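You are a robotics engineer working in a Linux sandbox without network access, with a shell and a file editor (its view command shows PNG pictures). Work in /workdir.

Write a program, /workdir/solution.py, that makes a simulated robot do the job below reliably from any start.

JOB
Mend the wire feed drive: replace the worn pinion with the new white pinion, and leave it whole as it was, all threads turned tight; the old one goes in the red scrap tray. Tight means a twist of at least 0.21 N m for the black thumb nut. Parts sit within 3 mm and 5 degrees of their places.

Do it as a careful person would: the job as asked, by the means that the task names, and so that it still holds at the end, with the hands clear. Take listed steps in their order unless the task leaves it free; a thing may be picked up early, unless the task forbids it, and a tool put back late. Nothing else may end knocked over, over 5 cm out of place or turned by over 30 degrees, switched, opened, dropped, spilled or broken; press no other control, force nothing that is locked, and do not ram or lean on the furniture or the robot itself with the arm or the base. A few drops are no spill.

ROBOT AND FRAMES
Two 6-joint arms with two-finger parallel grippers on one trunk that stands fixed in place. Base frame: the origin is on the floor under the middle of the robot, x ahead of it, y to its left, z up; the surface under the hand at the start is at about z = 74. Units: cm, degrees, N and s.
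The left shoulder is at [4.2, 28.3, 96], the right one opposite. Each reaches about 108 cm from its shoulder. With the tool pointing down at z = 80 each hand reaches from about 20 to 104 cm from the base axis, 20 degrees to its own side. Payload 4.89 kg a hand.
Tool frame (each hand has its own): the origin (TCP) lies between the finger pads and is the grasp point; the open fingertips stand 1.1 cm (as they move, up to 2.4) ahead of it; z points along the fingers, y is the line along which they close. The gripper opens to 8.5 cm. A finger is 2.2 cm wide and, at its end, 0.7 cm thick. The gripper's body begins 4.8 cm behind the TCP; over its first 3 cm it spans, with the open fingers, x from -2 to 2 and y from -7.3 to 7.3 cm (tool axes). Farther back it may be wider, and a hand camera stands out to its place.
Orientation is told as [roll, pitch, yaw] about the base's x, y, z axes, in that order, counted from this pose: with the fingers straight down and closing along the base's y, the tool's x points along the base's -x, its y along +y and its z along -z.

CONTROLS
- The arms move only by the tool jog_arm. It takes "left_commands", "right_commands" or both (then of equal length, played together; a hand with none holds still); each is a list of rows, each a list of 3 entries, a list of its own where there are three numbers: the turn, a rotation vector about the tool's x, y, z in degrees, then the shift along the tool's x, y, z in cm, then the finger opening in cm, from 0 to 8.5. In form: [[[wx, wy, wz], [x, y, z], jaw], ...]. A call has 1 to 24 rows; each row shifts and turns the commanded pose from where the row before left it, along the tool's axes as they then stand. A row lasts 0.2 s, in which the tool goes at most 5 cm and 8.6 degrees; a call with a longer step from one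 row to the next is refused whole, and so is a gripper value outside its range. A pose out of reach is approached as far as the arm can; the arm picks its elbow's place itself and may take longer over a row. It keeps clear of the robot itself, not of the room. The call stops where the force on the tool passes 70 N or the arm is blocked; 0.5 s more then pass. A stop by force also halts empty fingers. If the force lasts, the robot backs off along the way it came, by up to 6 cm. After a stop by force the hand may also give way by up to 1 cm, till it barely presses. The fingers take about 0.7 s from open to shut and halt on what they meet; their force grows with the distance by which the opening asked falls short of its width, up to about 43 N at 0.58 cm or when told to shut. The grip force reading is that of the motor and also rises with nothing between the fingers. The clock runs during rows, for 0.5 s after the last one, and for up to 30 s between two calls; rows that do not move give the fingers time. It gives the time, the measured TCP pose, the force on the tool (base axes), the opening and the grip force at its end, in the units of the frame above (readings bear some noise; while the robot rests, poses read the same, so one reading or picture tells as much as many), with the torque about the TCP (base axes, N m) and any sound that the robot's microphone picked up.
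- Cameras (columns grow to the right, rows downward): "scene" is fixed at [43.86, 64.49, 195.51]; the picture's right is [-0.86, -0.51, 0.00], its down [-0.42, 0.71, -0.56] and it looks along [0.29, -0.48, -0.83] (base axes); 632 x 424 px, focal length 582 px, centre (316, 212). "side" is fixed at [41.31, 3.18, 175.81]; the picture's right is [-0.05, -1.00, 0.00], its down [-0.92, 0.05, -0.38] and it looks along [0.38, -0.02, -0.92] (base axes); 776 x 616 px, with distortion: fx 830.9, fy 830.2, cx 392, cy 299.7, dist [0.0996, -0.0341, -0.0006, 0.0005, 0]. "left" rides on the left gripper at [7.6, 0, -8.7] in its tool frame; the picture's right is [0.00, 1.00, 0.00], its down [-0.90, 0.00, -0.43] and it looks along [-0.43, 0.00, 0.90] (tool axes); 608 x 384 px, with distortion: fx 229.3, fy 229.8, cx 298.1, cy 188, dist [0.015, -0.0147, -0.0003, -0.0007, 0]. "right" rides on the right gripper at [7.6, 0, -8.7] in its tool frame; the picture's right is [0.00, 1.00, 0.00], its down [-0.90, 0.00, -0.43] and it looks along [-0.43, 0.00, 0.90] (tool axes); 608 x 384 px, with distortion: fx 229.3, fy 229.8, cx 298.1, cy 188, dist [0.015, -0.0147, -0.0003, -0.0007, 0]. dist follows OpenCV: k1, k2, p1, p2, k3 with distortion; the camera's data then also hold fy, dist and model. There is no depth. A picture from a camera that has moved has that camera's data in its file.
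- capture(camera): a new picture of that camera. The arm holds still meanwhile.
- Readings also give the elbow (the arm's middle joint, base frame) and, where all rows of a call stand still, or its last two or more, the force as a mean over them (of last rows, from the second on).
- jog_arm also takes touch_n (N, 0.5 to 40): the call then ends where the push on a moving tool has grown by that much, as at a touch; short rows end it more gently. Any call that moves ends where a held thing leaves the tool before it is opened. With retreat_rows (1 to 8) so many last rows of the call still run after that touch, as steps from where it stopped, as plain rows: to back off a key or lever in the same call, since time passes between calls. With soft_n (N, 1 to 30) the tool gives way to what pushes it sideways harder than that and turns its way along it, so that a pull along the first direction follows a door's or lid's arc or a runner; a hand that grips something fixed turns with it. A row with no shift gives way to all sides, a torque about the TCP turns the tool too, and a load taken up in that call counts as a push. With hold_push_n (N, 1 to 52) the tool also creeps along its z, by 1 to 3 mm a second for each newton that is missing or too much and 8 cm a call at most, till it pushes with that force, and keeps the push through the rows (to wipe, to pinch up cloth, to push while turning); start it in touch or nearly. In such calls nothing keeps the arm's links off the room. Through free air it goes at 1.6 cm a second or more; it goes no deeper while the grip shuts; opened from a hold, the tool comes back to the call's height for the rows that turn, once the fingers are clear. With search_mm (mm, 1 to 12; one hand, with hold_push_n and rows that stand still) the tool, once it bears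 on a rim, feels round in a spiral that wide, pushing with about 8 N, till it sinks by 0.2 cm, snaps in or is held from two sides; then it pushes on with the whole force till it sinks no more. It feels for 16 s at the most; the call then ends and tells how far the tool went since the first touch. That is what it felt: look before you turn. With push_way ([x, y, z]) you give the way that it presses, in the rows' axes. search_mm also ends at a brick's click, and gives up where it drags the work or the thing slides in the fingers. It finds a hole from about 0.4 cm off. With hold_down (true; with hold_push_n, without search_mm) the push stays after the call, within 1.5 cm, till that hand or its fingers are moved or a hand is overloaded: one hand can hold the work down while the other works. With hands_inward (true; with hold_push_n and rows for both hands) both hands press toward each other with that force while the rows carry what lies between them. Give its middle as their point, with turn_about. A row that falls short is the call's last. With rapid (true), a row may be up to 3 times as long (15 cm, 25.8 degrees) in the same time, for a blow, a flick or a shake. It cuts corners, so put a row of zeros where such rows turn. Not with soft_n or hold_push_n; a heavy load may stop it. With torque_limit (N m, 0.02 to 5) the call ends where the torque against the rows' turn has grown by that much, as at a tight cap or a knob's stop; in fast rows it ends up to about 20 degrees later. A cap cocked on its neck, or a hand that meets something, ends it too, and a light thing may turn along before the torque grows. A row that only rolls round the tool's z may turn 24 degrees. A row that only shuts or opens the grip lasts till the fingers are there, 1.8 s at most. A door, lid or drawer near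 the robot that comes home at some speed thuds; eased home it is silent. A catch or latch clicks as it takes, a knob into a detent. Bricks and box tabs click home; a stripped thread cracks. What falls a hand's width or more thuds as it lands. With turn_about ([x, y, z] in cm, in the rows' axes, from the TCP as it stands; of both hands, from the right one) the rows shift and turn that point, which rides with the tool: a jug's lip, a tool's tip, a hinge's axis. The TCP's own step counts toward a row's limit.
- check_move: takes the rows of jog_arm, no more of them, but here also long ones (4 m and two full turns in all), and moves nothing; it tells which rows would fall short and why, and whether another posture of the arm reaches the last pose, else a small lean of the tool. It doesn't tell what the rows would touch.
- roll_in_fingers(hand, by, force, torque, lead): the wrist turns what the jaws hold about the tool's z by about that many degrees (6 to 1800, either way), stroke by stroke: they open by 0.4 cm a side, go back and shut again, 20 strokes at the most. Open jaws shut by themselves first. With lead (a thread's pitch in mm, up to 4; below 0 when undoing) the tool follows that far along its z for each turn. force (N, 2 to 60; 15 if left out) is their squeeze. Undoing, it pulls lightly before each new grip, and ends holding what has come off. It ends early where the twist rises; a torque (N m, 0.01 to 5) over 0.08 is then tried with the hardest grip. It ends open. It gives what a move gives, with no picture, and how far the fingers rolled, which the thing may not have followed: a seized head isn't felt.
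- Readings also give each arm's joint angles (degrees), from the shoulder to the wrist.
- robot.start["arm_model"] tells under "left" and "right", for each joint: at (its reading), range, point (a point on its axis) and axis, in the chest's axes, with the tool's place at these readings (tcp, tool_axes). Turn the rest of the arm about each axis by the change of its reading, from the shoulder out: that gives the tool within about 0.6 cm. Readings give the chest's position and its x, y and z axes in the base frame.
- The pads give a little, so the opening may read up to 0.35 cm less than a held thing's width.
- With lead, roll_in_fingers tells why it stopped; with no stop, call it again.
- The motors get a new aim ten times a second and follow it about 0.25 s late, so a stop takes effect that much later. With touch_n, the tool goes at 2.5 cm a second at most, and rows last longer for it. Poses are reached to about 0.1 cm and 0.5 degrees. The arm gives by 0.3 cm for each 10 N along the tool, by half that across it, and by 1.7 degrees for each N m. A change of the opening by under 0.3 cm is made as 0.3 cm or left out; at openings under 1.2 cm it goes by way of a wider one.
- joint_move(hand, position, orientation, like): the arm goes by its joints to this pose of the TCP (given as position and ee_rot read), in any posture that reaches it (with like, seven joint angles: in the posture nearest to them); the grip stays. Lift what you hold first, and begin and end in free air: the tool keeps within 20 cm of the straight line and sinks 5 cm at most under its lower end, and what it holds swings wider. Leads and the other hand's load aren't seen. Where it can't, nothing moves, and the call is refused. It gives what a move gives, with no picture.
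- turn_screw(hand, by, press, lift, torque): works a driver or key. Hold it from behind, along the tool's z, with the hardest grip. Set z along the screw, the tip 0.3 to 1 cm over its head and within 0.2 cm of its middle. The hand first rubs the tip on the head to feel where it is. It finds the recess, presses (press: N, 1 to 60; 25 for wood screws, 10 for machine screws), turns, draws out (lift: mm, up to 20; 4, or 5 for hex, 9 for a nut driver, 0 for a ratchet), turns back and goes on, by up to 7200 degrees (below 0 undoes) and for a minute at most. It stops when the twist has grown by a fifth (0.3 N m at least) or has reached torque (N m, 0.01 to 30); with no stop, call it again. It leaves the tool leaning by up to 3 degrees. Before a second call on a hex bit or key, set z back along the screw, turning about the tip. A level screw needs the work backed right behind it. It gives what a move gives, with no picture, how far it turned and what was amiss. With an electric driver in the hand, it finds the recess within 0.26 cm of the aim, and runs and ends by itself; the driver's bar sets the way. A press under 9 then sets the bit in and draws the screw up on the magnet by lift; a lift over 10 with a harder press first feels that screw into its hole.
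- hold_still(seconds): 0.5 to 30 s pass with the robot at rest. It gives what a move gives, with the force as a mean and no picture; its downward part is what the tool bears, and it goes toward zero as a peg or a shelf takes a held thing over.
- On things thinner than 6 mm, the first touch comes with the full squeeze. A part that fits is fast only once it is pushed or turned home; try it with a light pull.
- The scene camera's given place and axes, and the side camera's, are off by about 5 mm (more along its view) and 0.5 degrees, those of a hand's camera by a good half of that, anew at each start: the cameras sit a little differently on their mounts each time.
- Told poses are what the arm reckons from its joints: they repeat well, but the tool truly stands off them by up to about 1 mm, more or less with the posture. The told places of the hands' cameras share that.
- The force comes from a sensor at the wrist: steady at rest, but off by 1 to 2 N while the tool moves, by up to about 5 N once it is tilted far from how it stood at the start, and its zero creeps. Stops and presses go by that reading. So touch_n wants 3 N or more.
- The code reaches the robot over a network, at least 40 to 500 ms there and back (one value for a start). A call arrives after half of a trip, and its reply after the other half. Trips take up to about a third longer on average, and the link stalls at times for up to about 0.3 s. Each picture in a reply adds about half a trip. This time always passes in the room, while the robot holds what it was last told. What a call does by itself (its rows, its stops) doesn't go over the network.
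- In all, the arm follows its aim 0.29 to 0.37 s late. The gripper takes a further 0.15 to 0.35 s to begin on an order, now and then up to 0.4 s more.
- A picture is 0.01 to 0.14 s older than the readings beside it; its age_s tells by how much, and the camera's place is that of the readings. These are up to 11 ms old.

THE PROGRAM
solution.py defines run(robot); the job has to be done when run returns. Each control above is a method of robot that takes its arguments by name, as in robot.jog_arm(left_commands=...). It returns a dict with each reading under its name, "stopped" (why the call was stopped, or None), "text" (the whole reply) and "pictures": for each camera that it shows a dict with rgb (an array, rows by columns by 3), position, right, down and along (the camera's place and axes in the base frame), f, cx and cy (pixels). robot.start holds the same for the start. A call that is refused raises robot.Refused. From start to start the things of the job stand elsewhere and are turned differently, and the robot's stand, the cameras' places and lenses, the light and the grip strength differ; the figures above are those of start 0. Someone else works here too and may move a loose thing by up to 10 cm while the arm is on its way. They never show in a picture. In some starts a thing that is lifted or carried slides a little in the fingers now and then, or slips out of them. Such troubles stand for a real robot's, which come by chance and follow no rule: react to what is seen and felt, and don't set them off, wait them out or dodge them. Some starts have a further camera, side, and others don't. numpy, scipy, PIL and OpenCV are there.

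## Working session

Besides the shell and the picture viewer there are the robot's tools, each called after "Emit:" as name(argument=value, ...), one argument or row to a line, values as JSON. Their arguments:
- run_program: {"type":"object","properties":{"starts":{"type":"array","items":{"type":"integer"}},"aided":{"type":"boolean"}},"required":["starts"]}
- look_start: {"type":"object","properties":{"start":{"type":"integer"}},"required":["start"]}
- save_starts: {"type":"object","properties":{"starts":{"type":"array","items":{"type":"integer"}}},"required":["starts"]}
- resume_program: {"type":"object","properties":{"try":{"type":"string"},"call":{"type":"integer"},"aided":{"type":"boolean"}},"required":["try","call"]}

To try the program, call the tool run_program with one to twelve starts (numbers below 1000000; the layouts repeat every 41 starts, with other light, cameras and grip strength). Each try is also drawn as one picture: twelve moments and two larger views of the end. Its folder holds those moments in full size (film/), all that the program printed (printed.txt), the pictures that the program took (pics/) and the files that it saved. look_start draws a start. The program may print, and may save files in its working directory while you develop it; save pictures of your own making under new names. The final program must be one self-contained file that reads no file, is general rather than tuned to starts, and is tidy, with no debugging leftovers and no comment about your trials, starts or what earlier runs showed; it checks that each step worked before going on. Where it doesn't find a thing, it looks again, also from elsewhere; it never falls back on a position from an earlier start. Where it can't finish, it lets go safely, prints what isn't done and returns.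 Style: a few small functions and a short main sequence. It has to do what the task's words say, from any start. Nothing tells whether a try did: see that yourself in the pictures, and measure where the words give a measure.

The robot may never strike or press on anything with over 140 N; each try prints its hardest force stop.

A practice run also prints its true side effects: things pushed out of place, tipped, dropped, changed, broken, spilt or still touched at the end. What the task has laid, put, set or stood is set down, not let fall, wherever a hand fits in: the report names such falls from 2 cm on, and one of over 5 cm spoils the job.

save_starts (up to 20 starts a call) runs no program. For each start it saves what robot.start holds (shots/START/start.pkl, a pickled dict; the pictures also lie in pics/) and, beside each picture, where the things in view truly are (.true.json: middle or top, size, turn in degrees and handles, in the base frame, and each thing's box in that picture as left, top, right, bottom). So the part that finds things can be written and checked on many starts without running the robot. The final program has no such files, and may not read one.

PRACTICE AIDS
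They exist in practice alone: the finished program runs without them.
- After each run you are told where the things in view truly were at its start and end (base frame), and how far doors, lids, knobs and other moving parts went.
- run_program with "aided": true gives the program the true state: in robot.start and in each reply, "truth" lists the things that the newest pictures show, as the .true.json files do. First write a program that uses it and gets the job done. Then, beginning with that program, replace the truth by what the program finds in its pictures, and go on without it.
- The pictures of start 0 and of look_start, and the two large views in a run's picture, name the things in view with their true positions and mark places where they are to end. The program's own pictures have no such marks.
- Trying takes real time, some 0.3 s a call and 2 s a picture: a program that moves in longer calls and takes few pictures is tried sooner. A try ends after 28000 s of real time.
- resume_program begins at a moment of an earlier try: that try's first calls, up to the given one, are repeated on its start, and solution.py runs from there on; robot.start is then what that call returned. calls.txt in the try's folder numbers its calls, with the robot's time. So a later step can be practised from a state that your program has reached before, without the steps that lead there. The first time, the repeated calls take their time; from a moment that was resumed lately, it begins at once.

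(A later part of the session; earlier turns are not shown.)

```bash
cd /workdir && cp solution.py dev/final_v12.py && sed -n 1,420p solution.py
```

```text
"""Mends the wire feed drive: strips it, scraps the worn pinion and builds it up with the white one.

Units are cm, degrees and N. Poses are 4 x 4 matrices, in the base frame unless told otherwise.
Things are found by their colour and then placed exactly by fitting their edges to a hand's picture.
"""
from dataclasses import dataclass, replace
from itertools import product
from typing import NamedTuple

import cv2
import numpy as np
from numpy.linalg import inv, norm
from scipy.ndimage import label, maximum_filter1d
from scipy.spatial.distance import cdist
from scipy.spatial.transform import Rotation

# ------------------------------------------------------------------ geometry

DOWN = np.diag([-1.0, 1.0, -1.0, 1.0])


def pose(x=0.0, y=0.0, z=0.0, roll=0.0, pitch=0.0, yaw=0.0):
    T = np.eye(4)
    T[:3, :3] = Rotation.from_euler("xyz", [roll, pitch, yaw], degrees=True).as_matrix()
    T[:3, 3] = x, y, z
    return T


def numbers(T):
    """The six numbers that pose() takes."""
    return np.r_[T[:3, 3], Rotation.from_matrix(T[:3, :3]).as_euler("xyz", degrees=True)]


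def apply(T, points):
    return np.asarray(points, float) @ T[:3, :3].T + T[:3, 3]


def apart(A, B):
    """The level distance between two poses."""
    return norm(A[:2, 3] - B[:2, 3])


def raised(T, z):
    """The pose, brought to height z."""
    return pose(z=z - T[2, 3]) @ T


def yaw_of(T):
    return np.degrees(np.arctan2(-T[0, 1], T[1, 1]))


def tilt_of(T):
    return np.degrees(np.arccos(np.clip(T[2, 2], -1, 1)))


class Piece(NamedTuple):
    """A shape is a list of upright discs and boxes; those without height are mere markings."""
    is_round: bool
    centre: np.ndarray
    half: np.ndarray
    teeth: float = 0.0      # by which 15 teeth stand out of a disc


def disc(r, z0, z1, x=0.0, y=0.0, teeth=0.0):
    return Piece(True, np.array([x, y, (z0 + z1) / 2]), np.array([r, r, (z1 - z0) / 2]), teeth)


def ring(r, z, x=0.0, y=0.0):
    return disc(r, z, z, x, y)


def box(half_x, half_y, z0, z1, x=0.0, y=0.0):
    return Piece(False, np.array([x, y, (z0 + z1) / 2]), np.array([half_x, half_y, (z1 - z0) / 2]))


def mirrored(*pieces):
    """The pieces and their twins on the other side of the x axis."""
    return [piece._replace(centre=piece.centre * [1, side, 1]) for side in (-1, 1) for piece in pieces]


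def solids(shape):
    return [piece for piece in shape if piece.half[2] > 0]


def entry(shape, origin, rays, margin):
    """Where each ray first enters the shape, in ray lengths (inf: never)."""
    is_round, centre, half, _ = (np.array(column)[:, None] for column in zip(*solids(shape)))
    start, half = origin - centre, half + margin
    rays = np.where(np.abs(rays) < 1e-9, 1e-9, rays)
    near, far = ((-np.sign(rays) * half - start) / rays).max(2), ((np.sign(rays) * half - start) / rays).min(2)
    a, b = (rays[:, :2] ** 2).sum(1), start[:, 0, :2] @ rays[:, :2].T
    chord = np.sqrt(np.maximum(b * b - a * ((start[..., :2] ** 2).sum(2) - half[..., 0] ** 2), 0))
    near = np.where(is_round, np.maximum(near, (-b - chord) / a), near)
    far = np.where(is_round, np.minimum(far, (chord - b) / a), far)
    return np.where((near < far) & (near > 0), near, np.inf).min(0)


def depth(bodies, eye, rays, margin=0.0):
    """Where rays from the eye first meet one of the bodies. A body is a pair of shape and pose."""
    return np.min([entry(shape, apply(inv(T), eye), rays @ T[:3, :3], margin) for shape, T in bodies], axis=0)


def tops(bodies, points, margin=0.0):
    """The height of the highest body over or under each point (-inf: there is none)."""
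    eye = points[0] + [0, 0, 1e4]
    return eye[2] + (points - eye)[:, 2] * depth(bodies, eye, points - eye, margin)


def edges(shape, eye=(99, 0, 0)):
    """Points on the shape's edges and outlines, with their tangents, for an eye in its frame."""
    points, tangents, lines = [], [], []
    for is_round, centre, half, teeth in shape:
        up = half * [0, 0, 1]
        faces = [centre - up, centre + up] if half[2] else [centre]
        if is_round:
            a = np.linspace(0, 2 * np.pi, 90 if teeth else int(np.clip(half[0] * 32, 16, 64)), endpoint=False)
            loop = (half[0] + teeth * np.cos(7.5 * a[:, None]) ** 2) * np.c_[np.cos(a), np.sin(a), 0 * a]
            chords = np.roll(loop, 1, 0) - np.roll(loop, -1, 0)
            points += [face + loop for face in faces]
            tangents += [chords / norm(chords, axis=1)[:, None]] * len(faces)
            x, y, _ = eye - centre
            a = np.arctan2(y, x) + np.array([-1, 1]) * np.arccos(half[0] / max(half[0], np.hypot(x, y)))
            corners = half[0] * np.c_[np.cos(a), np.sin(a), 0 * a]
        else:
            corners = half * [[1, 1, 0], [1, -1, 0], [-1, -1, 0], [-1, 1, 0]]
            lines += [(face + corners[k], face + corners[k - 1]) for face in faces for k in range(4)]
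        lines += [(faces[0] + corner, faces[1] + corner) for corner in corners if half[2]]
    starts, ends = np.transpose(lines, (1, 0, 2))
    lengths = norm(ends - starts, axis=1, keepdims=True)
    counts = np.clip(lengths // 0.2, 2, 40)
    line, k = np.nonzero(np.arange(40) < counts)
    points.append(starts[line] + (ends - starts)[line] * (k[:, None] + 0.5) / counts[line])
    return np.vstack(points), np.vstack([*tangents, ((ends - starts) / lengths)[line]])


def rim(shape, T):
    """Points on the edges of the shape at T, without its teeth."""
    return apply(T, edges([piece._replace(teeth=0.0) for piece in shape])[0])


def bounds(shape, T):
    """The low and the high corner of the box round the shape at T."""
    points = rim(shape, T)
    return points.min(0), points.max(0)


def rested(shape, T, z):
    """The pose, raised or sunk until the shape's lowest point is at height z."""
    return pose(z=z - bounds(shape, T)[0][2]) @ T


def distance(shape, points):
    """How near the points come to the shape; below zero inside it."""
    nearest = np.inf
    for is_round, centre, half, _ in solids(shape):
        out = np.abs(points - centre)
        out = np.c_[norm(out[:, :2], axis=1), out[:, 2]] - half[1:] if is_round else out - half
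        nearest = min(nearest, (norm(np.maximum(out, 0), axis=1) + np.minimum(out.max(1), 0)).min())
    return nearest


def gap(body, others):
    """The least gap between a body and the others."""
    return min(distance(shape, apply(inv(T) @ U, np.vstack([other[0].centre, edges(solids(other))[0]])))
               for each in others for (shape, T), (other, U) in ((body, each), (each, body)))


def gripper(opening):
    """The fingers, the palm and the camera in the tool's frame, a little oversize."""
    tip = np.sqrt(5.715 ** 2 - (opening / 2 - 0.48) ** 2) - 3.35
    return [box(3.8, 3.8, -16, -6.6), box(2.2, 3.0, -12, -6.6, x=7.6)] + mirrored(
        box(1.15, 0.42, tip - 3.8, tip, y=opening / 2 + 0.33), box(0.9, 0.5, tip - 4, tip - 0.7, y=opening / 2 + 1.0),
        box(1.8, 1.0, -8, tip - 3.7, y=opening / 2 + 1.05), box(1.6, 2.1, -8, tip - 4.7, y=opening / 2 + 2.8))


# -------------------------------------------------------------------- seeing

MAT = np.array([0.64, 1.0, 0.84])     # its red, green and blue in white light


def colour_masks(rgb):
    """Which pixels show which colour, with the light's cast taken out by way of the green mat."""
    rgb = cv2.GaussianBlur(rgb, (0, 0), 0.9) + 1
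    tints = rgb / rgb[..., 1:2]
    green = tints[tints[..., 0] * tints[..., 2] < 0.7]      # holds in warm and in cold light alike
    if len(green) > 2000:
        rgb = (rgb * MAT / np.median(green, axis=0)).astype(np.float32)
    hue, sat, value = cv2.split(cv2.cvtColor(rgb, cv2.COLOR_RGB2HSV))

    def tinted(middle, span, least):
        return (np.abs((hue - middle + 180) % 360 - 180) < span) & (sat > least)

    mat = tinted(154, 24, 0.22)
    lit, window = mat & (value > 30), (61, 61)
    light = cv2.blur(np.where(lit, value, 0.01 * np.median(value)), window) / cv2.blur(np.where(lit, 1, 0.01), window)
    brown = tinted(23, 14, 0.3)
    return {"mat": mat, "red": tinted(-2, 14, 0.5), "brass": tinted(62, 29, 0.4), "brown": brown,
            "blue": tinted(222, 20, 0.35), "steel": (sat < 0.2) | brown,
            "black": ~mat & (sat < 0.35) & (value < 0.95 * light) | (value < 0.33 * light),
            "white": (sat < 0.2) & (value > 0.6 * light)}


def grain_of(rgb):
    """Which way an edge runs through each pixel, as a vector of twice its angle that is as long as it is clear."""
    doubled = ((cv2.Sobel(rgb, -1, 1, 0) + 1j * cv2.Sobel(rgb, -1, 0, 1)) ** 2).sum(2) / 64
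    doubled /= np.maximum(np.abs(doubled), 3 * (rgb.mean(2) + 15))
    return cv2.GaussianBlur(np.dstack([doubled.real, doubled.imag]), (0, 0), 0.7)


class View:
    """One picture of a hand's camera, with the hand that stands in it."""

    def __init__(self, picture, tool, opening, correction):
        self.rgb = picture["rgb"].astype(np.float32)
        self.size = np.array(self.rgb.shape[1::-1])
        self.colours, self.grain = colour_masks(self.rgb), grain_of(self.rgb)
        self.lens = np.array([[picture["f"], 0, picture["cx"]],
                              [0, picture.get("fy", picture["f"]), picture["cy"]], [0, 0, 1]])
        self.distortion = np.array(picture.get("dist", np.zeros(5)), float)
        told = np.eye(4)
        told[:3] = np.c_[picture["right"], picture["down"], picture["along"], picture["position"]]
        self.correction, self.camera = correction, told @ correction
        self.eye = self.camera[:3, 3]
        self.hand = (gripper(opening), tool)

    def project(self, points):
        seen = apply(inv(self.camera), points)
        x, y = (seen[:, :2] / np.maximum(seen[:, 2:], 1e-3)).T
        k1, k2, p1, p2, k3 = self.distortion
        r2 = np.minimum(x * x + y * y, 3.0)
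        k = 1 + r2 * (k1 + r2 * (k2 + r2 * k3))
        x, y = x * k + 2 * p1 * x * y + p2 * (r2 + 2 * x * x), y * k + p1 * (r2 + 2 * y * y) + 2 * p2 * x * y
        return np.c_[x, y, np.ones(len(x))] @ self.lens[:2].T

    def rays(self, pixels):
        flat = cv2.undistortPoints(np.asarray(pixels, float).reshape(-1, 1, 2), self.lens, self.distortion)[:, 0]
        return np.c_[flat, np.ones(len(flat))] @ self.camera[:3, :3].T

    def shows(self, points, bodies, margin=-0.02):
        """Which of the points lie in the picture, hidden neither by the hand nor by the bodies."""
        pixels = self.project(points)
        inside = ((pixels > 6) & (pixels < self.size - 6)).all(1)
        return inside & (depth([self.hand, *bodies], self.eye, points - self.eye, margin) > 0.999)

    def sample(self, image, points):
        x, y = np.clip(self.project(points).round(), 0, self.size - 1).astype(int).T
        return image[y, x]

    def patches(self, colour, z, bridge=0.3):
        """The patches of a colour as rectangles at height z: (pose with y along its length, length, width)."""
        size = max(1, int(bridge * self.lens[0, 0] / (self.eye[2] - z))) | 1
        mask = cv2.morphologyEx(self.colours[colour].astype(np.uint8), cv2.MORPH_OPEN, np.ones((3, 3)))
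        mask = cv2.morphologyEx(mask, cv2.MORPH_CLOSE, cv2.getStructuringElement(cv2.MORPH_ELLIPSE, (size, size)))
        for outline in cv2.findContours(mask, cv2.RETR_CCOMP, cv2.CHAIN_APPROX_NONE)[0]:
            rays = self.rays(outline)
            if cv2.contourArea(outline, True) < -20 and rays[:, 2].max() < -0.2:
                flat = self.eye[:2] + rays[:, :2] * (z - self.eye[2]) / rays[:, 2:]
                (x, y), sides, angle = cv2.minAreaRect(flat.astype(np.float32))
                yield pose(x, y, z, yaw=angle - 90 * (sides[0] > sides[1])), max(sides), min(sides)

    def outline(self, shape, T, others):
        """The shape's visible edge points, their pixels, their normals there, and the length that each stands for."""
        points, tangents = edges(shape, apply(inv(T), self.eye))
        pixels = self.project(apply(T, points))
        along = self.project(apply(T, points + 0.01 * tangents)) - pixels
        keep = self.shows(apply(T, points), [(shape, T), *others]) & (norm(along, axis=1) > 0.01)
        points, pixels, along = points[keep], pixels[keep], along[keep]
        crowd = np.exp(-cdist(pixels, pixels, "sqeuclidean") / 4).sum(1)
        return points, pixels, along[:, ::-1] * [1, -1] / norm(along, axis=1)[:, None], 1 / crowd

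    def discount(self, bodies):
        """Wipes the edges of things that are known, so that nothing else is seen in them."""
        for shape, T in bodies:
            _, pixels, normals, _ = self.outline(shape, T, bodies)
            for pixel, along in zip(pixels, 4 * normals[:, ::-1] * [1, -1]):
                cv2.line(self.grain, *np.round([pixel - along, pixel + along]).astype(int), (0, 0), 2)

    def support(self, shape, T, others, shifts):
        """How much of the shape's outline lies along edges in the picture, for each level shift of it."""
        points, pixels, normals, lengths = self.outline(shape, T, others)
        if not len(points):
            return np.zeros(len(shifts))
        points = apply(T, points)
        slopes = [self.project(points + step) - self.project(points - step) for step in np.eye(3)[:2]]
        at = (pixels + np.tensordot(shifts / 2, slopes, 1)).astype(np.float32)
        doubled = (normals @ [1, 1j]) ** 2
        wanted = np.c_[doubled.real, doubled.imag] * lengths[:, None]
        return np.tensordot(cv2.remap(self.grain, at, None, cv2.INTER_LINEAR), wanted) - 0.2 * lengths.sum()

    def match(self, pixels, normals, reach):
        """Where the picture has an edge along each normal, in pixels from the given one, and how clearly (0 to 1)."""
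        offsets = np.arange(-reach - 1, reach + 1.01, 0.5)
        at = (pixels[:, None] + offsets[:, None] * normals[:, None]).astype(np.float32)
        colour = cv2.remap(self.rgb, at, None, cv2.INTER_CUBIC, borderMode=cv2.BORDER_REPLICATE)
        step = norm(colour[:, 2:] - colour[:, :-2], axis=2)
        peak = (step[:, 1:-1] >= step[:, :-2]) & (step[:, 1:-1] > step[:, 2:])
        best = (peak * np.sqrt(step[:, 1:-1]) * np.exp(-(offsets[2:-2] / (1.2 * reach)) ** 2)).argmax(1)
        rows = np.arange(len(best))
        a, b, c = (step[rows, best + k] for k in range(3))
        clarity = peak[rows, best] * b / np.sqrt(colour[rows, best + 2].mean(1).clip(0) + 15) / 2
        return offsets[2 + best] + 0.25 * np.clip((a - c) / (a - 2 * b + c - 1e-6), -1, 1), np.minimum(clarity, 1) ** 2


def best_shifted(views, shape, poses):
    """Of these poses, each shifted about on a level grid, the one that the views support best, after its support."""
    shifts = np.mgrid[-2:2.1:0.2, -2:2.1:0.2].reshape(2, -1).T
    supports = np.array([sum(view.support(shape, T, [], shifts) for view in views) for T in poses])
    k, shift = np.unravel_index(supports.argmax(), supports.shape)
    return supports.max(), pose(*shifts[shift]) @ poses[k]


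def fit(views, shape, start, spread, reaches, others=()):
    """Fits a shape's edges to the views; gives its pose, the camera's correction, and the length found and sought.

    spread tells how far off the start may be: six numbers for the pose (base axes), then six for the camera.
    reaches tells, round by round, how many pixels far an edge is looked for.
    """
    spread = np.r_[spread, np.zeros(12 - len(spread))]
    free, x = np.flatnonzero(spread), np.zeros(12)
    pivot = pose(*apply(start, shape[0].centre))

    def moved(x):
        return pivot @ pose(*x[:6]) @ inv(pivot) @ start

    def placed(view, x):
        return view.camera @ inv(view.camera @ pose(*x[6:])) @ moved(x)

    for reach in reaches:
        normal, pull = np.diag(spread[free] ** -2.0), -x[free] / spread[free] ** 2
        found = sought = 0.0
        for view in views:
            points, pixels, normals, lengths = view.outline(shape, placed(view, x), others)
            if len(points):
                miss, clarity = view.match(pixels, normals, reach)
                nudged = [view.project(apply(placed(view, x + 1e-4 * np.eye(12)[k]), points)) for k in free]
                slopes = ((nudged - pixels) * normals).sum(2) / 1e-4
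                weight = 2 * lengths * clarity / (1 + (miss / (0.35 * reach)) ** 2) / reach ** 2
                normal, pull = normal + (slopes * weight) @ slopes.T, pull + slopes @ (weight * miss)
                found, sought = found + lengths @ (clarity * np.exp(-(miss / 1.2) ** 2)), sought + lengths.sum()
        x[free] += np.linalg.solve(normal, pull)
    return moved(x), pose(*x[6:]), found, sought

# ---------------------------------------------------------------- the things

# The drive's frame lies on the table under the pinion's shaft, with x toward the motor.
PLATE = [box(6.73, 9.7, 0, 7.07, x=2.17)]
FRAME = PLATE + mirrored(
    disc(1.51, 7.8, 9.11, 6.72, 3.81), box(0.83, 0.83, 7, 9.39, 2.07, 8.14),                # idler, inlet post
    ring(0.49, 7.09, -3.61, 8.83), ring(0.49, 7.09, 8.03, 8.83))                            # screw heads
FITTINGS = [
    disc(0.33, 7, 9.9), box(4.2, 2.7, 0, 6, x=13),                                          # shaft, motor
    box(1.1, 1.0, 7, 8, x=3.45), box(0.55, 0.32, 8, 9.9, x=3.45)] + mirrored(               # the guide's post
    disc(1.7, 7, 7.85, y=3.2), disc(0.62, 7, 10.3, y=3.2), disc(0.36, 7, 12.8, y=3.2),      # gear, arbor, stud
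    disc(1.5, 7, 9, 6.72, 3.81), box(0.6, 2.0, 7, 7.7, 6.72, 5.9),                          # idler, its arm
    disc(0.55, 7.7, 8.2, 6.72, 7.2), box(0.3, 1.85, 8.1, 8.7, 2.07, 7.95))                  # pivot, inlet tube
CARD = [box(10, 24, 0, 6, x=8.5), box(9, 24, 6, 28, x=10.5)]    # room for the instruction card, from its foot on
TRAY = [box(5, 7, 0, 0.4), *[box(0.15, 7, 0, 3, x=x) for x in (-4.85, 4.85)], *mirrored(box(5, 0.15, 0, 3, y=6.85))]
TRAY_LABEL = [box(0.3, 3.5, 0.8, 2.2, x=-5)]

NUT = [disc(1.38, 0.5, 1.6), disc(0.9, 0, 0.5), ring(0.41, 0), ring(0.41, 1.6)]
BAR = [box(1.5, 5.2, 0, 1), *mirrored(ring(0.46, 0, y=3.2), ring(0.46, 1, y=3.2))]
ROLLER = [disc(1.96, 0, 1.42), disc(1.16, 1.42, 2.43), ring(0.72, 0), ring(0.72, 2.43),
          ring(1.45, 1.42), ring(1.73, 1.42), ring(1.96, 0.6), ring(1.96, 0.82)]
GUIDE = [box(1.14, 0.9, 0, 2.33), box(0.59, 0.89, 0, 1, x=-1.73), box(0.68, 0.43, 0, 0), box(0.68, 0.43, 2.33, 2.33)]
CAP = [disc(0.91, 0, 1.23), ring(0.4, 0)]
HUB = [disc(0.92, 0.8, 1.9), ring(0.42, 0), ring(0.42, 1.9)]
WORN_PINION, NEW_PINION = [disc(1.42, 0, 0.8), *HUB], [disc(1.42, 0, 0.8, teeth=0.25), *HUB]

TABLE = 74.0
PLATE_TOP, BAR_TOP, TRAY_FLOOR = 7.05, 11.4, 0.4
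LOW, CLEAR = 4.5, 13.8      # over the table: above all loose parts, and above all of the drive
TRAVEL = 17.5               # over the table: the tool's height on its way
ROUND = tuple(range(0, 360, 30))


@dataclass(eq=False)
class Part:
    """A loose part. Its frame lies in its underside, on the axis of its bore."""
    name: str
    colour: str
    shape: list
    seat: np.ndarray            # its place in the drive's frame
    grip: np.ndarray            # the tool's pose in its frame
    width: float                # between the fingers
    turns: tuple                # about its axis, that leave it as it is
    rests: tuple                # roll and pitch with which it can lie if it is not upright
    pose: np.ndarray = None     # where it was last known to be
    settled: bool = True        # in its place as it should be
    misses: tuple = ()          # the tool's poses in the tries that failed since it was last lifted
    searches: int = 0           # made in vain since it was last seen

    @property
    def body(self):
        return self.shape, self.pose


def make_parts():
    """The drive's parts in the order in which they come off, and the new pinion."""
    def grip(z, yaw):
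        return pose(z=z, yaw=yaw) @ DOWN

    def pair(part):
        return [replace(part, name=f"{side} {part.name}", seat=pose(y=y) @ part.seat)
                for side, y in (("right", -3.2), ("left", 3.2))]

    over = (0, 90), (0, 180)
    nut = Part("thumb nut", "black", NUT, pose(z=BAR_TOP), grip(2.62, 0), 2.7, ROUND, over)
    bar = Part("bearing bar", "red", BAR, pose(z=10.4), grip(2.52, 90), 3.0, (0, 180), ((0, -90),))
    roller = Part("feed roller", "steel", ROLLER, pose(z=7.9), grip(3.88, 90), 2.28, ROUND, (*over, (0, 128)))
    guide = Part("wire guide", "brass", GUIDE, pose(3.45, 0, 8.0), grip(3.0, 0), 1.82, (0,),
                 (*over, (90, 0), (-90, 0), (0, -90), (0, -132)))
    cap = Part("cap", "blue", CAP, pose(z=9.0), grip(2.52, 90), 1.88, ROUND, over)
    worn = Part("worn pinion", "brown", WORN_PINION, pose(z=7.1), grip(3.32, 90), 1.85, ROUND, (*over, (0, 114)))
    new = Part("white pinion", "white", NEW_PINION, pose(z=7.1, yaw=15), grip(3.32, 75), 1.85,
               tuple(range(0, 360, 24)), worn.rests, settled=False)
    return [*pair(nut), bar, *pair(roller), guide, cap, worn], new


class Bench:
    """What is known of the table: the poses of the things on it, and the bare places."""
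```

Emit:
run_program(
  starts=[40,277,278,279,280,281,282,283,284,285,287,288],
)

```text
start 40: the program ran to its end; ended at 1284 s after 519 calls; force stops 0; side effects: none; picture: runs/050_start40/film.png
truly, at the start (base frame, cm): white pinion middle [67.8, 30.3, 74.9], turned -103.0 degrees; brass wire guide middle [79.8, 15.0, 83.1], turned -90.0 degrees; red bearing bar middle [77.0, 15.0, 84.9], turned -90.0 degrees; steel feed roller middle [77.0, 18.2, 83.1], turned -90.0 degrees; steel feed roller middle [77.0, 11.8, 83.1], turned -90.0 degrees; black thumb nut middle [77.0, 18.2, 86.2], turned -90.0 degrees; black thumb nut middle [77.0, 11.8, 86.2], turned -90.0 degrees; worn pinion middle [77.0, 15.0, 82.0], turned -90.0 degrees; scrap top [80.0, -17.0, 74.4], turned -90.0 degrees
truly, at the end (base frame, cm): white pinion middle [77.0, 15.0, 82.0], turned -114.0 degrees; brass wire guide middle [79.8, 15.0, 83.1], turned -90.0 degrees; red bearing bar middle [77.0, 15.0, 84.9], turned -90.0 degrees; steel feed roller middle [77.0, 18.2, 83.1], turned -90.0 degrees; steel feed roller middle [77.0, 11.8, 83.1], turned -90.0 degrees; black thumb nut middle [77.0, 18.2, 86.2], turned 14.0 degrees; black thumb nut middle [77.0, 11.8, 86.2], turned 9.0 degrees; worn pinion middle [79.9, -17.2, 75.3], turned -90.0 degrees; scrap top [80.0, -17.0, 74.4], turned -90.0 degrees

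start 277: the program ran to its end; ended at 1141 s after 536 calls; force stops 0; side effects: none; picture: runs/050_start277/film.png
truly, at the start (base frame, cm): white pinion middle [68.9, 23.3, 74.9], turned -49.0 degrees; brass wire guide middle [79.9, 10.0, 83.1], turned -90.0 degrees; red bearing bar middle [77.0, 10.0, 84.9], turned -90.0 degrees; steel feed roller middle [77.0, 13.2, 83.1], turned -90.0 degrees; steel feed roller middle [77.0, 6.8, 83.1], turned -90.0 degrees; blue pinion cap middle [77.0, 10.0, 83.6], turned -90.0 degrees; black thumb nut middle [77.0, 13.2, 86.2], turned -90.0 degrees; black thumb nut middle [77.0, 6.8, 86.2], turned -90.0 degrees; worn pinion middle [77.0, 10.0, 82.0], turned -90.0 degrees; scrap top [80.0, -22.0, 74.4], turned -90.0 degrees; red scrap tray middle [80.0, -22.0, 75.5], turned -90.0 degrees
truly, at the end (base frame, cm): white pinion middle [77.0, 10.0, 82.0], turned -41.0 degrees; brass wire guide middle [79.9, 9.9, 83.1], turned -90.0 degrees; red bearing bar middle [77.0, 10.0, 84.9], turned -90.0 degrees; steel feed roller middle [77.0, 13.2, 83.1], turned -90.0 degrees; steel feed roller middle [77.0, 6.8, 83.1], turned -90.0 degrees; blue pinion cap middle [77.0, 10.0, 83.6], turned -90.0 degrees; black thumb nut middle [77.0, 13.2, 86.2], turned 108.0 degrees; black thumb nut middle [77.0, 6.8, 86.2], turned 108.0 degrees; worn pinion middle [79.9, -22.0, 75.3], turned -92.0 degrees; scrap top [80.0, -22.0, 74.4], turned -90.0 degrees; red scrap tray middle [80.0, -22.0, 75.5], turned -90.0 degrees
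the fingers missed the worn pinion

start 278: the program ran to its end; ended at 1132 s after 513 calls; force stops 0; side effects: none; picture: runs/050_start278/film.png
truly, at the start (base frame, cm): white pinion middle [85.6, 22.7, 74.9], turned -14.0 degrees; brass wire guide middle [79.8, 5.0, 83.1], turned -90.0 degrees; red bearing bar middle [77.0, 5.0, 84.9], turned -90.0 degrees; steel feed roller middle [77.0, 8.2, 83.1], turned -90.0 degrees; steel feed roller middle [77.0, 1.8, 83.1], turned -90.0 degrees; black thumb nut middle [77.0, 8.2, 86.2], turned -90.0 degrees; black thumb nut middle [77.0, 1.8, 86.2], turned -90.0 degrees; worn pinion middle [77.0, 5.0, 82.0], turned -90.0 degrees; scrap top [80.0, -27.0, 74.4], turned -90.0 degrees
truly, at the end (base frame, cm): white pinion middle [77.0, 5.0, 82.0], turned -18.0 degrees; brass wire guide middle [79.9, 5.0, 83.1], turned -90.0 degrees; red bearing bar middle [77.0, 5.0, 84.9], turned -90.0 degrees; steel feed roller middle [77.0, 8.2, 83.1], turned -90.0 degrees; steel feed roller middle [77.0, 1.8, 83.1], turned -90.0 degrees; black thumb nut middle [77.0, 8.2, 86.2], turned 111.0 degrees; black thumb nut middle [77.0, 1.8, 86.2], turned 108.0 degrees; worn pinion middle [79.6, -26.9, 75.3], turned -92.0 degrees; scrap top [80.0, -27.0, 74.4], turned -90.0 degrees
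the worn pinion slipped from the fingers

start 279: the program ran to its end; ended at 1312 s after 542 calls; force stops 0; side effects: none; picture: runs/050_start279/film.png
truly, at the start (base frame, cm): white pinion middle [69.6, 25.7, 74.9], turned -99.0 degrees; brass wire guide middle [79.9, 25.0, 83.1], turned -90.0 degrees; red bearing bar middle [77.0, 25.0, 84.9], turned -90.0 degrees; steel feed roller middle [77.0, 28.2, 83.1], turned -90.0 degrees; steel feed roller middle [77.0, 21.8, 83.1], turned -90.0 degrees; black thumb nut middle [77.0, 28.2, 86.2], turned -90.0 degrees; black thumb nut middle [77.0, 21.8, 86.2], turned -90.0 degrees; worn pinion middle [77.0, 25.0, 82.0], turned -90.0 degrees; scrap top [80.0, -7.0, 74.4], turned -90.0 degrees; red scrap tray middle [80.0, -7.0, 75.5], turned -90.0 degrees
truly, at the end (base frame, cm): white pinion middle [77.0, 25.0, 82.0], turned -18.0 degrees; brass wire guide middle [79.8, 25.0, 83.1], turned -90.0 degrees; red bearing bar middle [77.0, 24.9, 84.9], turned -90.0 degrees; steel feed roller middle [77.0, 28.2, 83.1], turned -90.0 degrees; steel feed roller middle [77.0, 21.8, 83.1], turned -89.0 degrees; black thumb nut middle [77.0, 28.2, 86.2], turned -8.0 degrees; black thumb nut middle [77.0, 21.8, 86.2], turned -39.0 degrees; worn pinion middle [79.7, -7.0, 75.3], turned -88.0 degrees; scrap top [80.0, -7.0, 74.4], turned -90.0 degrees; red scrap tray middle [80.0, -7.0, 75.5], turned -90.0 degrees
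the fingers missed the worn pinion

start 280: the program ran to its end; ended at 1307 s after 530 calls; force stops 0; side effects: none; picture: runs/050_start280/film.png
truly, at the start (base frame, cm): white pinion middle [68.5, 18.8, 74.9], turned -121.0 degrees; brass wire guide middle [69.9, 5.0, 83.1], turned -90.0 degrees; red bearing bar middle [67.0, 5.0, 84.9], turned -90.0 degrees; steel feed roller middle [67.0, 8.2, 83.1], turned -90.0 degrees; steel feed roller middle [67.0, 1.8, 83.1], turned -90.0 degrees; black thumb nut middle [67.0, 8.2, 86.2], turned -90.0 degrees; black thumb nut middle [67.0, 1.8, 86.2], turned -90.0 degrees; worn pinion middle [67.0, 5.0, 82.0], turned -90.0 degrees; scrap top [70.0, -27.0, 74.4], turned -90.0 degrees; red scrap tray middle [70.0, -27.0, 75.5], turned -90.0 degrees
truly, at the end (base frame, cm): white pinion middle [67.0, 5.0, 82.0], turned 54.0 degrees; brass wire guide middle [69.9, 5.0, 83.1], turned -90.0 degrees; red bearing bar middle [67.0, 5.0, 84.9], turned -90.0 degrees; steel feed roller middle [67.0, 8.2, 83.1], turned -90.0 degrees; steel feed roller middle [67.0, 1.8, 83.1], turned -90.0 degrees; black thumb nut middle [67.0, 8.2, 86.2], turned 9.0 degrees; black thumb nut middle [67.0, 1.8, 86.2], turned 6.0 degrees; worn pinion middle [69.9, -27.2, 75.3], turned -90.0 degrees; scrap top [70.0, -27.0, 74.4], turned -90.0 degrees; red scrap tray middle [70.0, -27.0, 75.5], turned -90.0 degrees

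start 281: the program ran to its end; ended at 1296 s after 511 calls; force stops 0; side effects: none; picture: runs/050_start281/film.png
truly, at the start (base frame, cm): white pinion middle [79.3, 34.7, 74.9], turned -155.0 degrees; brass wire guide middle [84.8, 15.0, 83.1], turned -90.0 degrees; red bearing bar middle [82.0, 15.0, 84.9], turned -90.0 degrees; steel feed roller middle [82.0, 18.2, 83.1], turned -90.0 degrees; steel feed roller middle [82.0, 11.8, 83.1], turned -90.0 degrees; black thumb nut middle [82.0, 18.2, 86.2], turned -90.0 degrees; black thumb nut middle [82.0, 11.8, 86.2], turned -90.0 degrees; worn pinion middle [82.0, 15.0, 82.0], turned -90.0 degrees; scrap top [85.0, -17.0, 74.4], turned -90.0 degrees
truly, at the end (base frame, cm): white pinion middle [82.0, 15.0, 82.0], turned -162.0 degrees; brass wire guide middle [84.9, 15.0, 83.1], turned -90.0 degrees; red bearing bar middle [82.0, 14.9, 84.9], turned -90.0 degrees; steel feed roller middle [82.0, 18.2, 83.1], turned -90.0 degrees; steel feed roller middle [82.0, 11.8, 83.1], turned -90.0 degrees; black thumb nut middle [82.0, 18.2, 86.2], turned 113.0 degrees; black thumb nut middle [82.0, 11.8, 86.2], turned 13.0 degrees; worn pinion middle [84.7, -17.1, 75.3], turned -90.0 degrees; scrap top [85.0, -17.0, 74.4], turned -90.0 degrees

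start 282: the program ran to its end; ended at 1138 s after 513 calls; force stops 0; side effects: none; picture: runs/050_start282/film.png
truly, at the start (base frame, cm): white pinion middle [84.9, 28.6, 74.9], turned 118.0 degrees; brass wire guide middle [89.8, 10.0, 83.1], turned -90.0 degrees; red bearing bar middle [87.0, 10.0, 84.9], turned -90.0 degrees; steel feed roller middle [87.0, 13.2, 83.1], turned -90.0 degrees; steel feed roller middle [87.0, 6.8, 83.1], turned -90.0 degrees; black thumb nut middle [87.0, 13.2, 86.2], turned -90.0 degrees; black thumb nut middle [87.0, 6.8, 86.2], turned -90.0 degrees; worn pinion middle [87.0, 10.0, 82.0], turned -90.0 degrees; scrap top [90.0, -22.0, 74.4], turned -90.0 degrees
truly, at the end (base frame, cm): white pinion middle [87.0, 10.0, 82.0], turned 126.0 degrees; brass wire guide middle [89.8, 10.0, 83.1], turned -90.0 degrees; red bearing bar middle [87.0, 10.0, 84.9], turned -90.0 degrees; steel feed roller middle [87.0, 13.2, 83.1], turned -90.0 degrees; steel feed roller middle [87.0, 6.8, 83.1], turned -89.0 degrees; black thumb nut middle [87.0, 13.2, 86.2], turned 17.0 degrees; black thumb nut middle [87.0, 6.8, 86.2], turned 110.0 degrees; worn pinion middle [89.7, -22.1, 75.3], turned -89.0 degrees; scrap top [90.0, -22.0, 74.4], turned -90.0 degrees

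start 283: the program ran to its end; ended at 1155 s after 510 calls; force stops 0; side effects: none; picture: runs/050_start283/film.png
truly, at the start (base frame, cm): white pinion middle [70.3, 18.1, 74.9], turned -68.0 degrees; brass wire guide middle [74.8, 0.0, 83.1], turned -90.0 degrees; red bearing bar middle [72.0, 0.0, 84.9], turned -90.0 degrees; steel feed roller middle [72.0, 3.2, 83.1], turned -90.0 degrees; steel feed roller middle [72.0, -3.2, 83.1], turned -90.0 degrees; blue pinion cap middle [72.0, 0.0, 83.6], turned -90.0 degrees; black thumb nut middle [72.0, 3.2, 86.2], turned -90.0 degrees; black thumb nut middle [72.0, -3.2, 86.2], turned -90.0 degrees; worn pinion middle [72.0, 0.0, 82.0], turned -90.0 degrees; scrap top [75.0, -32.0, 74.4], turned -90.0 degrees; red scrap tray middle [75.0, -32.0, 75.5], turned -90.0 degrees
truly, at the end (base frame, cm): white pinion middle [72.0, 0.0, 82.0], turned -42.0 degrees; brass wire guide middle [74.9, 0.0, 83.1], turned -90.0 degrees; red bearing bar middle [71.9, -0.1, 84.9], turned -90.0 degrees; steel feed roller middle [72.0, 3.2, 83.1], turned -90.0 degrees; steel feed roller middle [72.0, -3.2, 83.1], turned -90.0 degrees; blue pinion cap middle [72.0, 0.0, 83.6], turned -90.0 degrees; black thumb nut middle [72.0, 3.2, 86.2], turned 110.0 degrees; black thumb nut middle [72.0, -3.2, 86.2], turned 114.0 degrees; worn pinion middle [74.8, -32.2, 75.3], turned -91.0 degrees; scrap top [75.0, -32.0, 74.4], turned -90.0 degrees; red scrap tray middle [75.0, -32.0, 75.5], turned -90.0 degrees

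start 284: the program ran to its end; ended at 1140 s after 521 calls; force stops 0; side effects: none; picture: runs/050_start284/film.png
truly, at the start (base frame, cm): white pinion middle [61.7, 17.7, 74.9], turned -142.0 degrees; brass wire guide middle [74.9, 5.0, 83.1], turned -90.0 degrees; red bearing bar middle [72.0, 5.0, 84.9], turned -90.0 degrees; steel feed roller middle [72.0, 8.2, 83.1], turned -90.0 degrees; steel feed roller middle [72.0, 1.8, 83.1], turned -90.0 degrees; black thumb nut middle [72.0, 8.2, 86.2], turned -90.0 degrees; black thumb nut middle [72.0, 1.8, 86.2], turned -90.0 degrees; worn pinion middle [72.0, 5.0, 82.0], turned -90.0 degrees; scrap top [75.0, -27.0, 74.4], turned -90.0 degrees; red scrap tray middle [75.0, -27.0, 75.5], turned -90.0 degrees
truly, at the end (base frame, cm): white pinion middle [72.0, 5.0, 82.0], turned -162.0 degrees; brass wire guide middle [74.9, 5.0, 83.1], turned -90.0 degrees; red bearing bar middle [72.0, 5.0, 84.9], turned -90.0 degrees; steel feed roller middle [72.0, 8.2, 83.1], turned -90.0 degrees; steel feed roller middle [72.0, 1.8, 83.1], turned -90.0 degrees; black thumb nut middle [72.0, 8.2, 86.2], turned 90.0 degrees; black thumb nut middle [72.0, 1.8, 86.2], turned 55.0 degrees; worn pinion middle [74.7, -27.1, 75.3], turned -91.0 degrees; scrap top [75.0, -27.0, 74.4], turned -90.0 degrees; red scrap tray middle [75.0, -27.0, 75.5], turned -90.0 degrees

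start 285: the program ran to its end; ended at 1157 s after 517 calls; force stops 0; side effects: none; picture: runs/050_start285/film.png
truly, at the start (base frame, cm): white pinion middle [80.2, 13.1, 74.9], turned 166.0 degrees; brass wire guide middle [79.8, 0.0, 83.1], turned -90.0 degrees; red bearing bar middle [77.0, 0.0, 84.9], turned -90.0 degrees; steel feed roller middle [77.0, 3.2, 83.1], turned -90.0 degrees; steel feed roller middle [77.0, -3.2, 83.1], turned -90.0 degrees; black thumb nut middle [77.0, 3.2, 86.2], turned -90.0 degrees; black thumb nut middle [77.0, -3.2, 86.2], turned -90.0 degrees; worn pinion middle [77.0, 0.0, 82.0], turned -90.0 degrees; scrap top [80.0, -32.0, 74.4], turned -90.0 degrees; red scrap tray middle [80.0, -32.0, 75.5], turned -90.0 degrees
truly, at the end (base frame, cm): white pinion middle [77.0, 0.0, 82.0], turned -18.0 degrees; brass wire guide middle [79.8, 0.0, 83.1], turned -90.0 degrees; red bearing bar middle [76.9, 0.0, 84.9], turned -90.0 degrees; steel feed roller middle [77.0, 3.2, 83.1], turned -90.0 degrees; steel feed roller middle [77.0, -3.2, 83.1], turned -90.0 degrees; black thumb nut middle [77.0, 3.2, 86.2], turned 8.0 degrees; black thumb nut middle [77.0, -3.2, 86.2], turned 19.0 degrees; worn pinion middle [79.6, -32.2, 75.3], turned -90.0 degrees; scrap top [80.0, -32.0, 74.4], turned -90.0 degrees; red scrap tray middle [80.0, -32.0, 75.5], turned -90.0 degrees

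start 287: the program ran to its end; ended at 1175 s after 510 calls; force stops 0; side effects: none; picture: runs/050_start287/film.png
truly, at the start (base frame, cm): white pinion middle [77.7, 23.9, 74.9], turned 141.0 degrees; brass wire guide middle [79.8, 10.0, 83.1], turned -90.0 degrees; red bearing bar middle [77.0, 10.0, 84.9], turned -90.0 degrees; steel feed roller middle [77.0, 13.2, 83.1], turned -90.0 degrees; steel feed roller middle [77.0, 6.8, 83.1], turned -90.0 degrees; black thumb nut middle [77.0, 13.2, 86.2], turned -90.0 degrees; black thumb nut middle [77.0, 6.8, 86.2], turned -90.0 degrees; worn pinion middle [77.0, 10.0, 82.0], turned -90.0 degrees; scrap top [80.0, -22.0, 74.4], turned -90.0 degrees; red scrap tray middle [80.0, -22.0, 75.5], turned -90.0 degrees
truly, at the end (base frame, cm): white pinion middle [77.0, 10.0, 82.0], turned -41.0 degrees; brass wire guide middle [79.9, 10.0, 83.1], turned -90.0 degrees; red bearing bar middle [77.0, 10.1, 84.9], turned -90.0 degrees; steel feed roller middle [77.0, 13.2, 83.1], turned -90.0 degrees; steel feed roller middle [77.0, 6.8, 83.1], turned -90.0 degrees; black thumb nut middle [77.0, 13.2, 86.2], turned 113.0 degrees; black thumb nut middle [77.0, 6.8, 86.2], turned 108.0 degrees; worn pinion middle [79.8, -22.1, 75.3], turned -91.0 degrees; scrap top [80.0, -22.0, 74.4], turned -90.0 degrees; red scrap tray middle [80.0, -22.0, 75.5], turned -90.0 degrees

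start 288: the program ran to its end; ended at 1249 s after 514 calls; force stops 0; side effects: none; picture: runs/050_start288/film.png
truly, at the start (base frame, cm): white pinion middle [77.1, 12.6, 74.9], turned 11.0 degrees; brass wire guide middle [74.8, -5.0, 83.1], turned -90.0 degrees; red bearing bar middle [72.0, -5.0, 84.9], turned -90.0 degrees; steel feed roller middle [72.0, -1.8, 83.1], turned -90.0 degrees; steel feed roller middle [72.0, -8.2, 83.1], turned -90.0 degrees; black thumb nut middle [72.0, -1.8, 86.2], turned -90.0 degrees; black thumb nut middle [72.0, -8.2, 86.2], turned -90.0 degrees; worn pinion middle [72.0, -5.0, 82.0], turned -90.0 degrees; scrap top [75.0, -37.0, 74.4], turned -90.0 degrees; red scrap tray middle [75.0, -37.0, 75.5], turned -90.0 degrees
truly, at the end (base frame, cm): white pinion middle [72.0, -5.0, 82.0], turned -18.0 degrees; brass wire guide middle [74.9, -5.0, 83.1], turned -90.0 degrees; red bearing bar middle [72.0, -5.1, 84.9], turned -90.0 degrees; steel feed roller middle [72.0, -1.8, 83.1], turned -91.0 degrees; steel feed roller middle [72.0, -8.2, 83.1], turned -91.0 degrees; black thumb nut middle [72.0, -1.8, 86.2], turned 110.0 degrees; black thumb nut middle [72.0, -8.2, 86.2], turned 108.0 degrees; worn pinion middle [74.8, -37.2, 75.3], turned -90.0 degrees; scrap top [75.0, -37.0, 74.4], turned -90.0 degrees; red scrap tray middle [75.0, -37.0, 75.5], turned -90.0 degrees
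```

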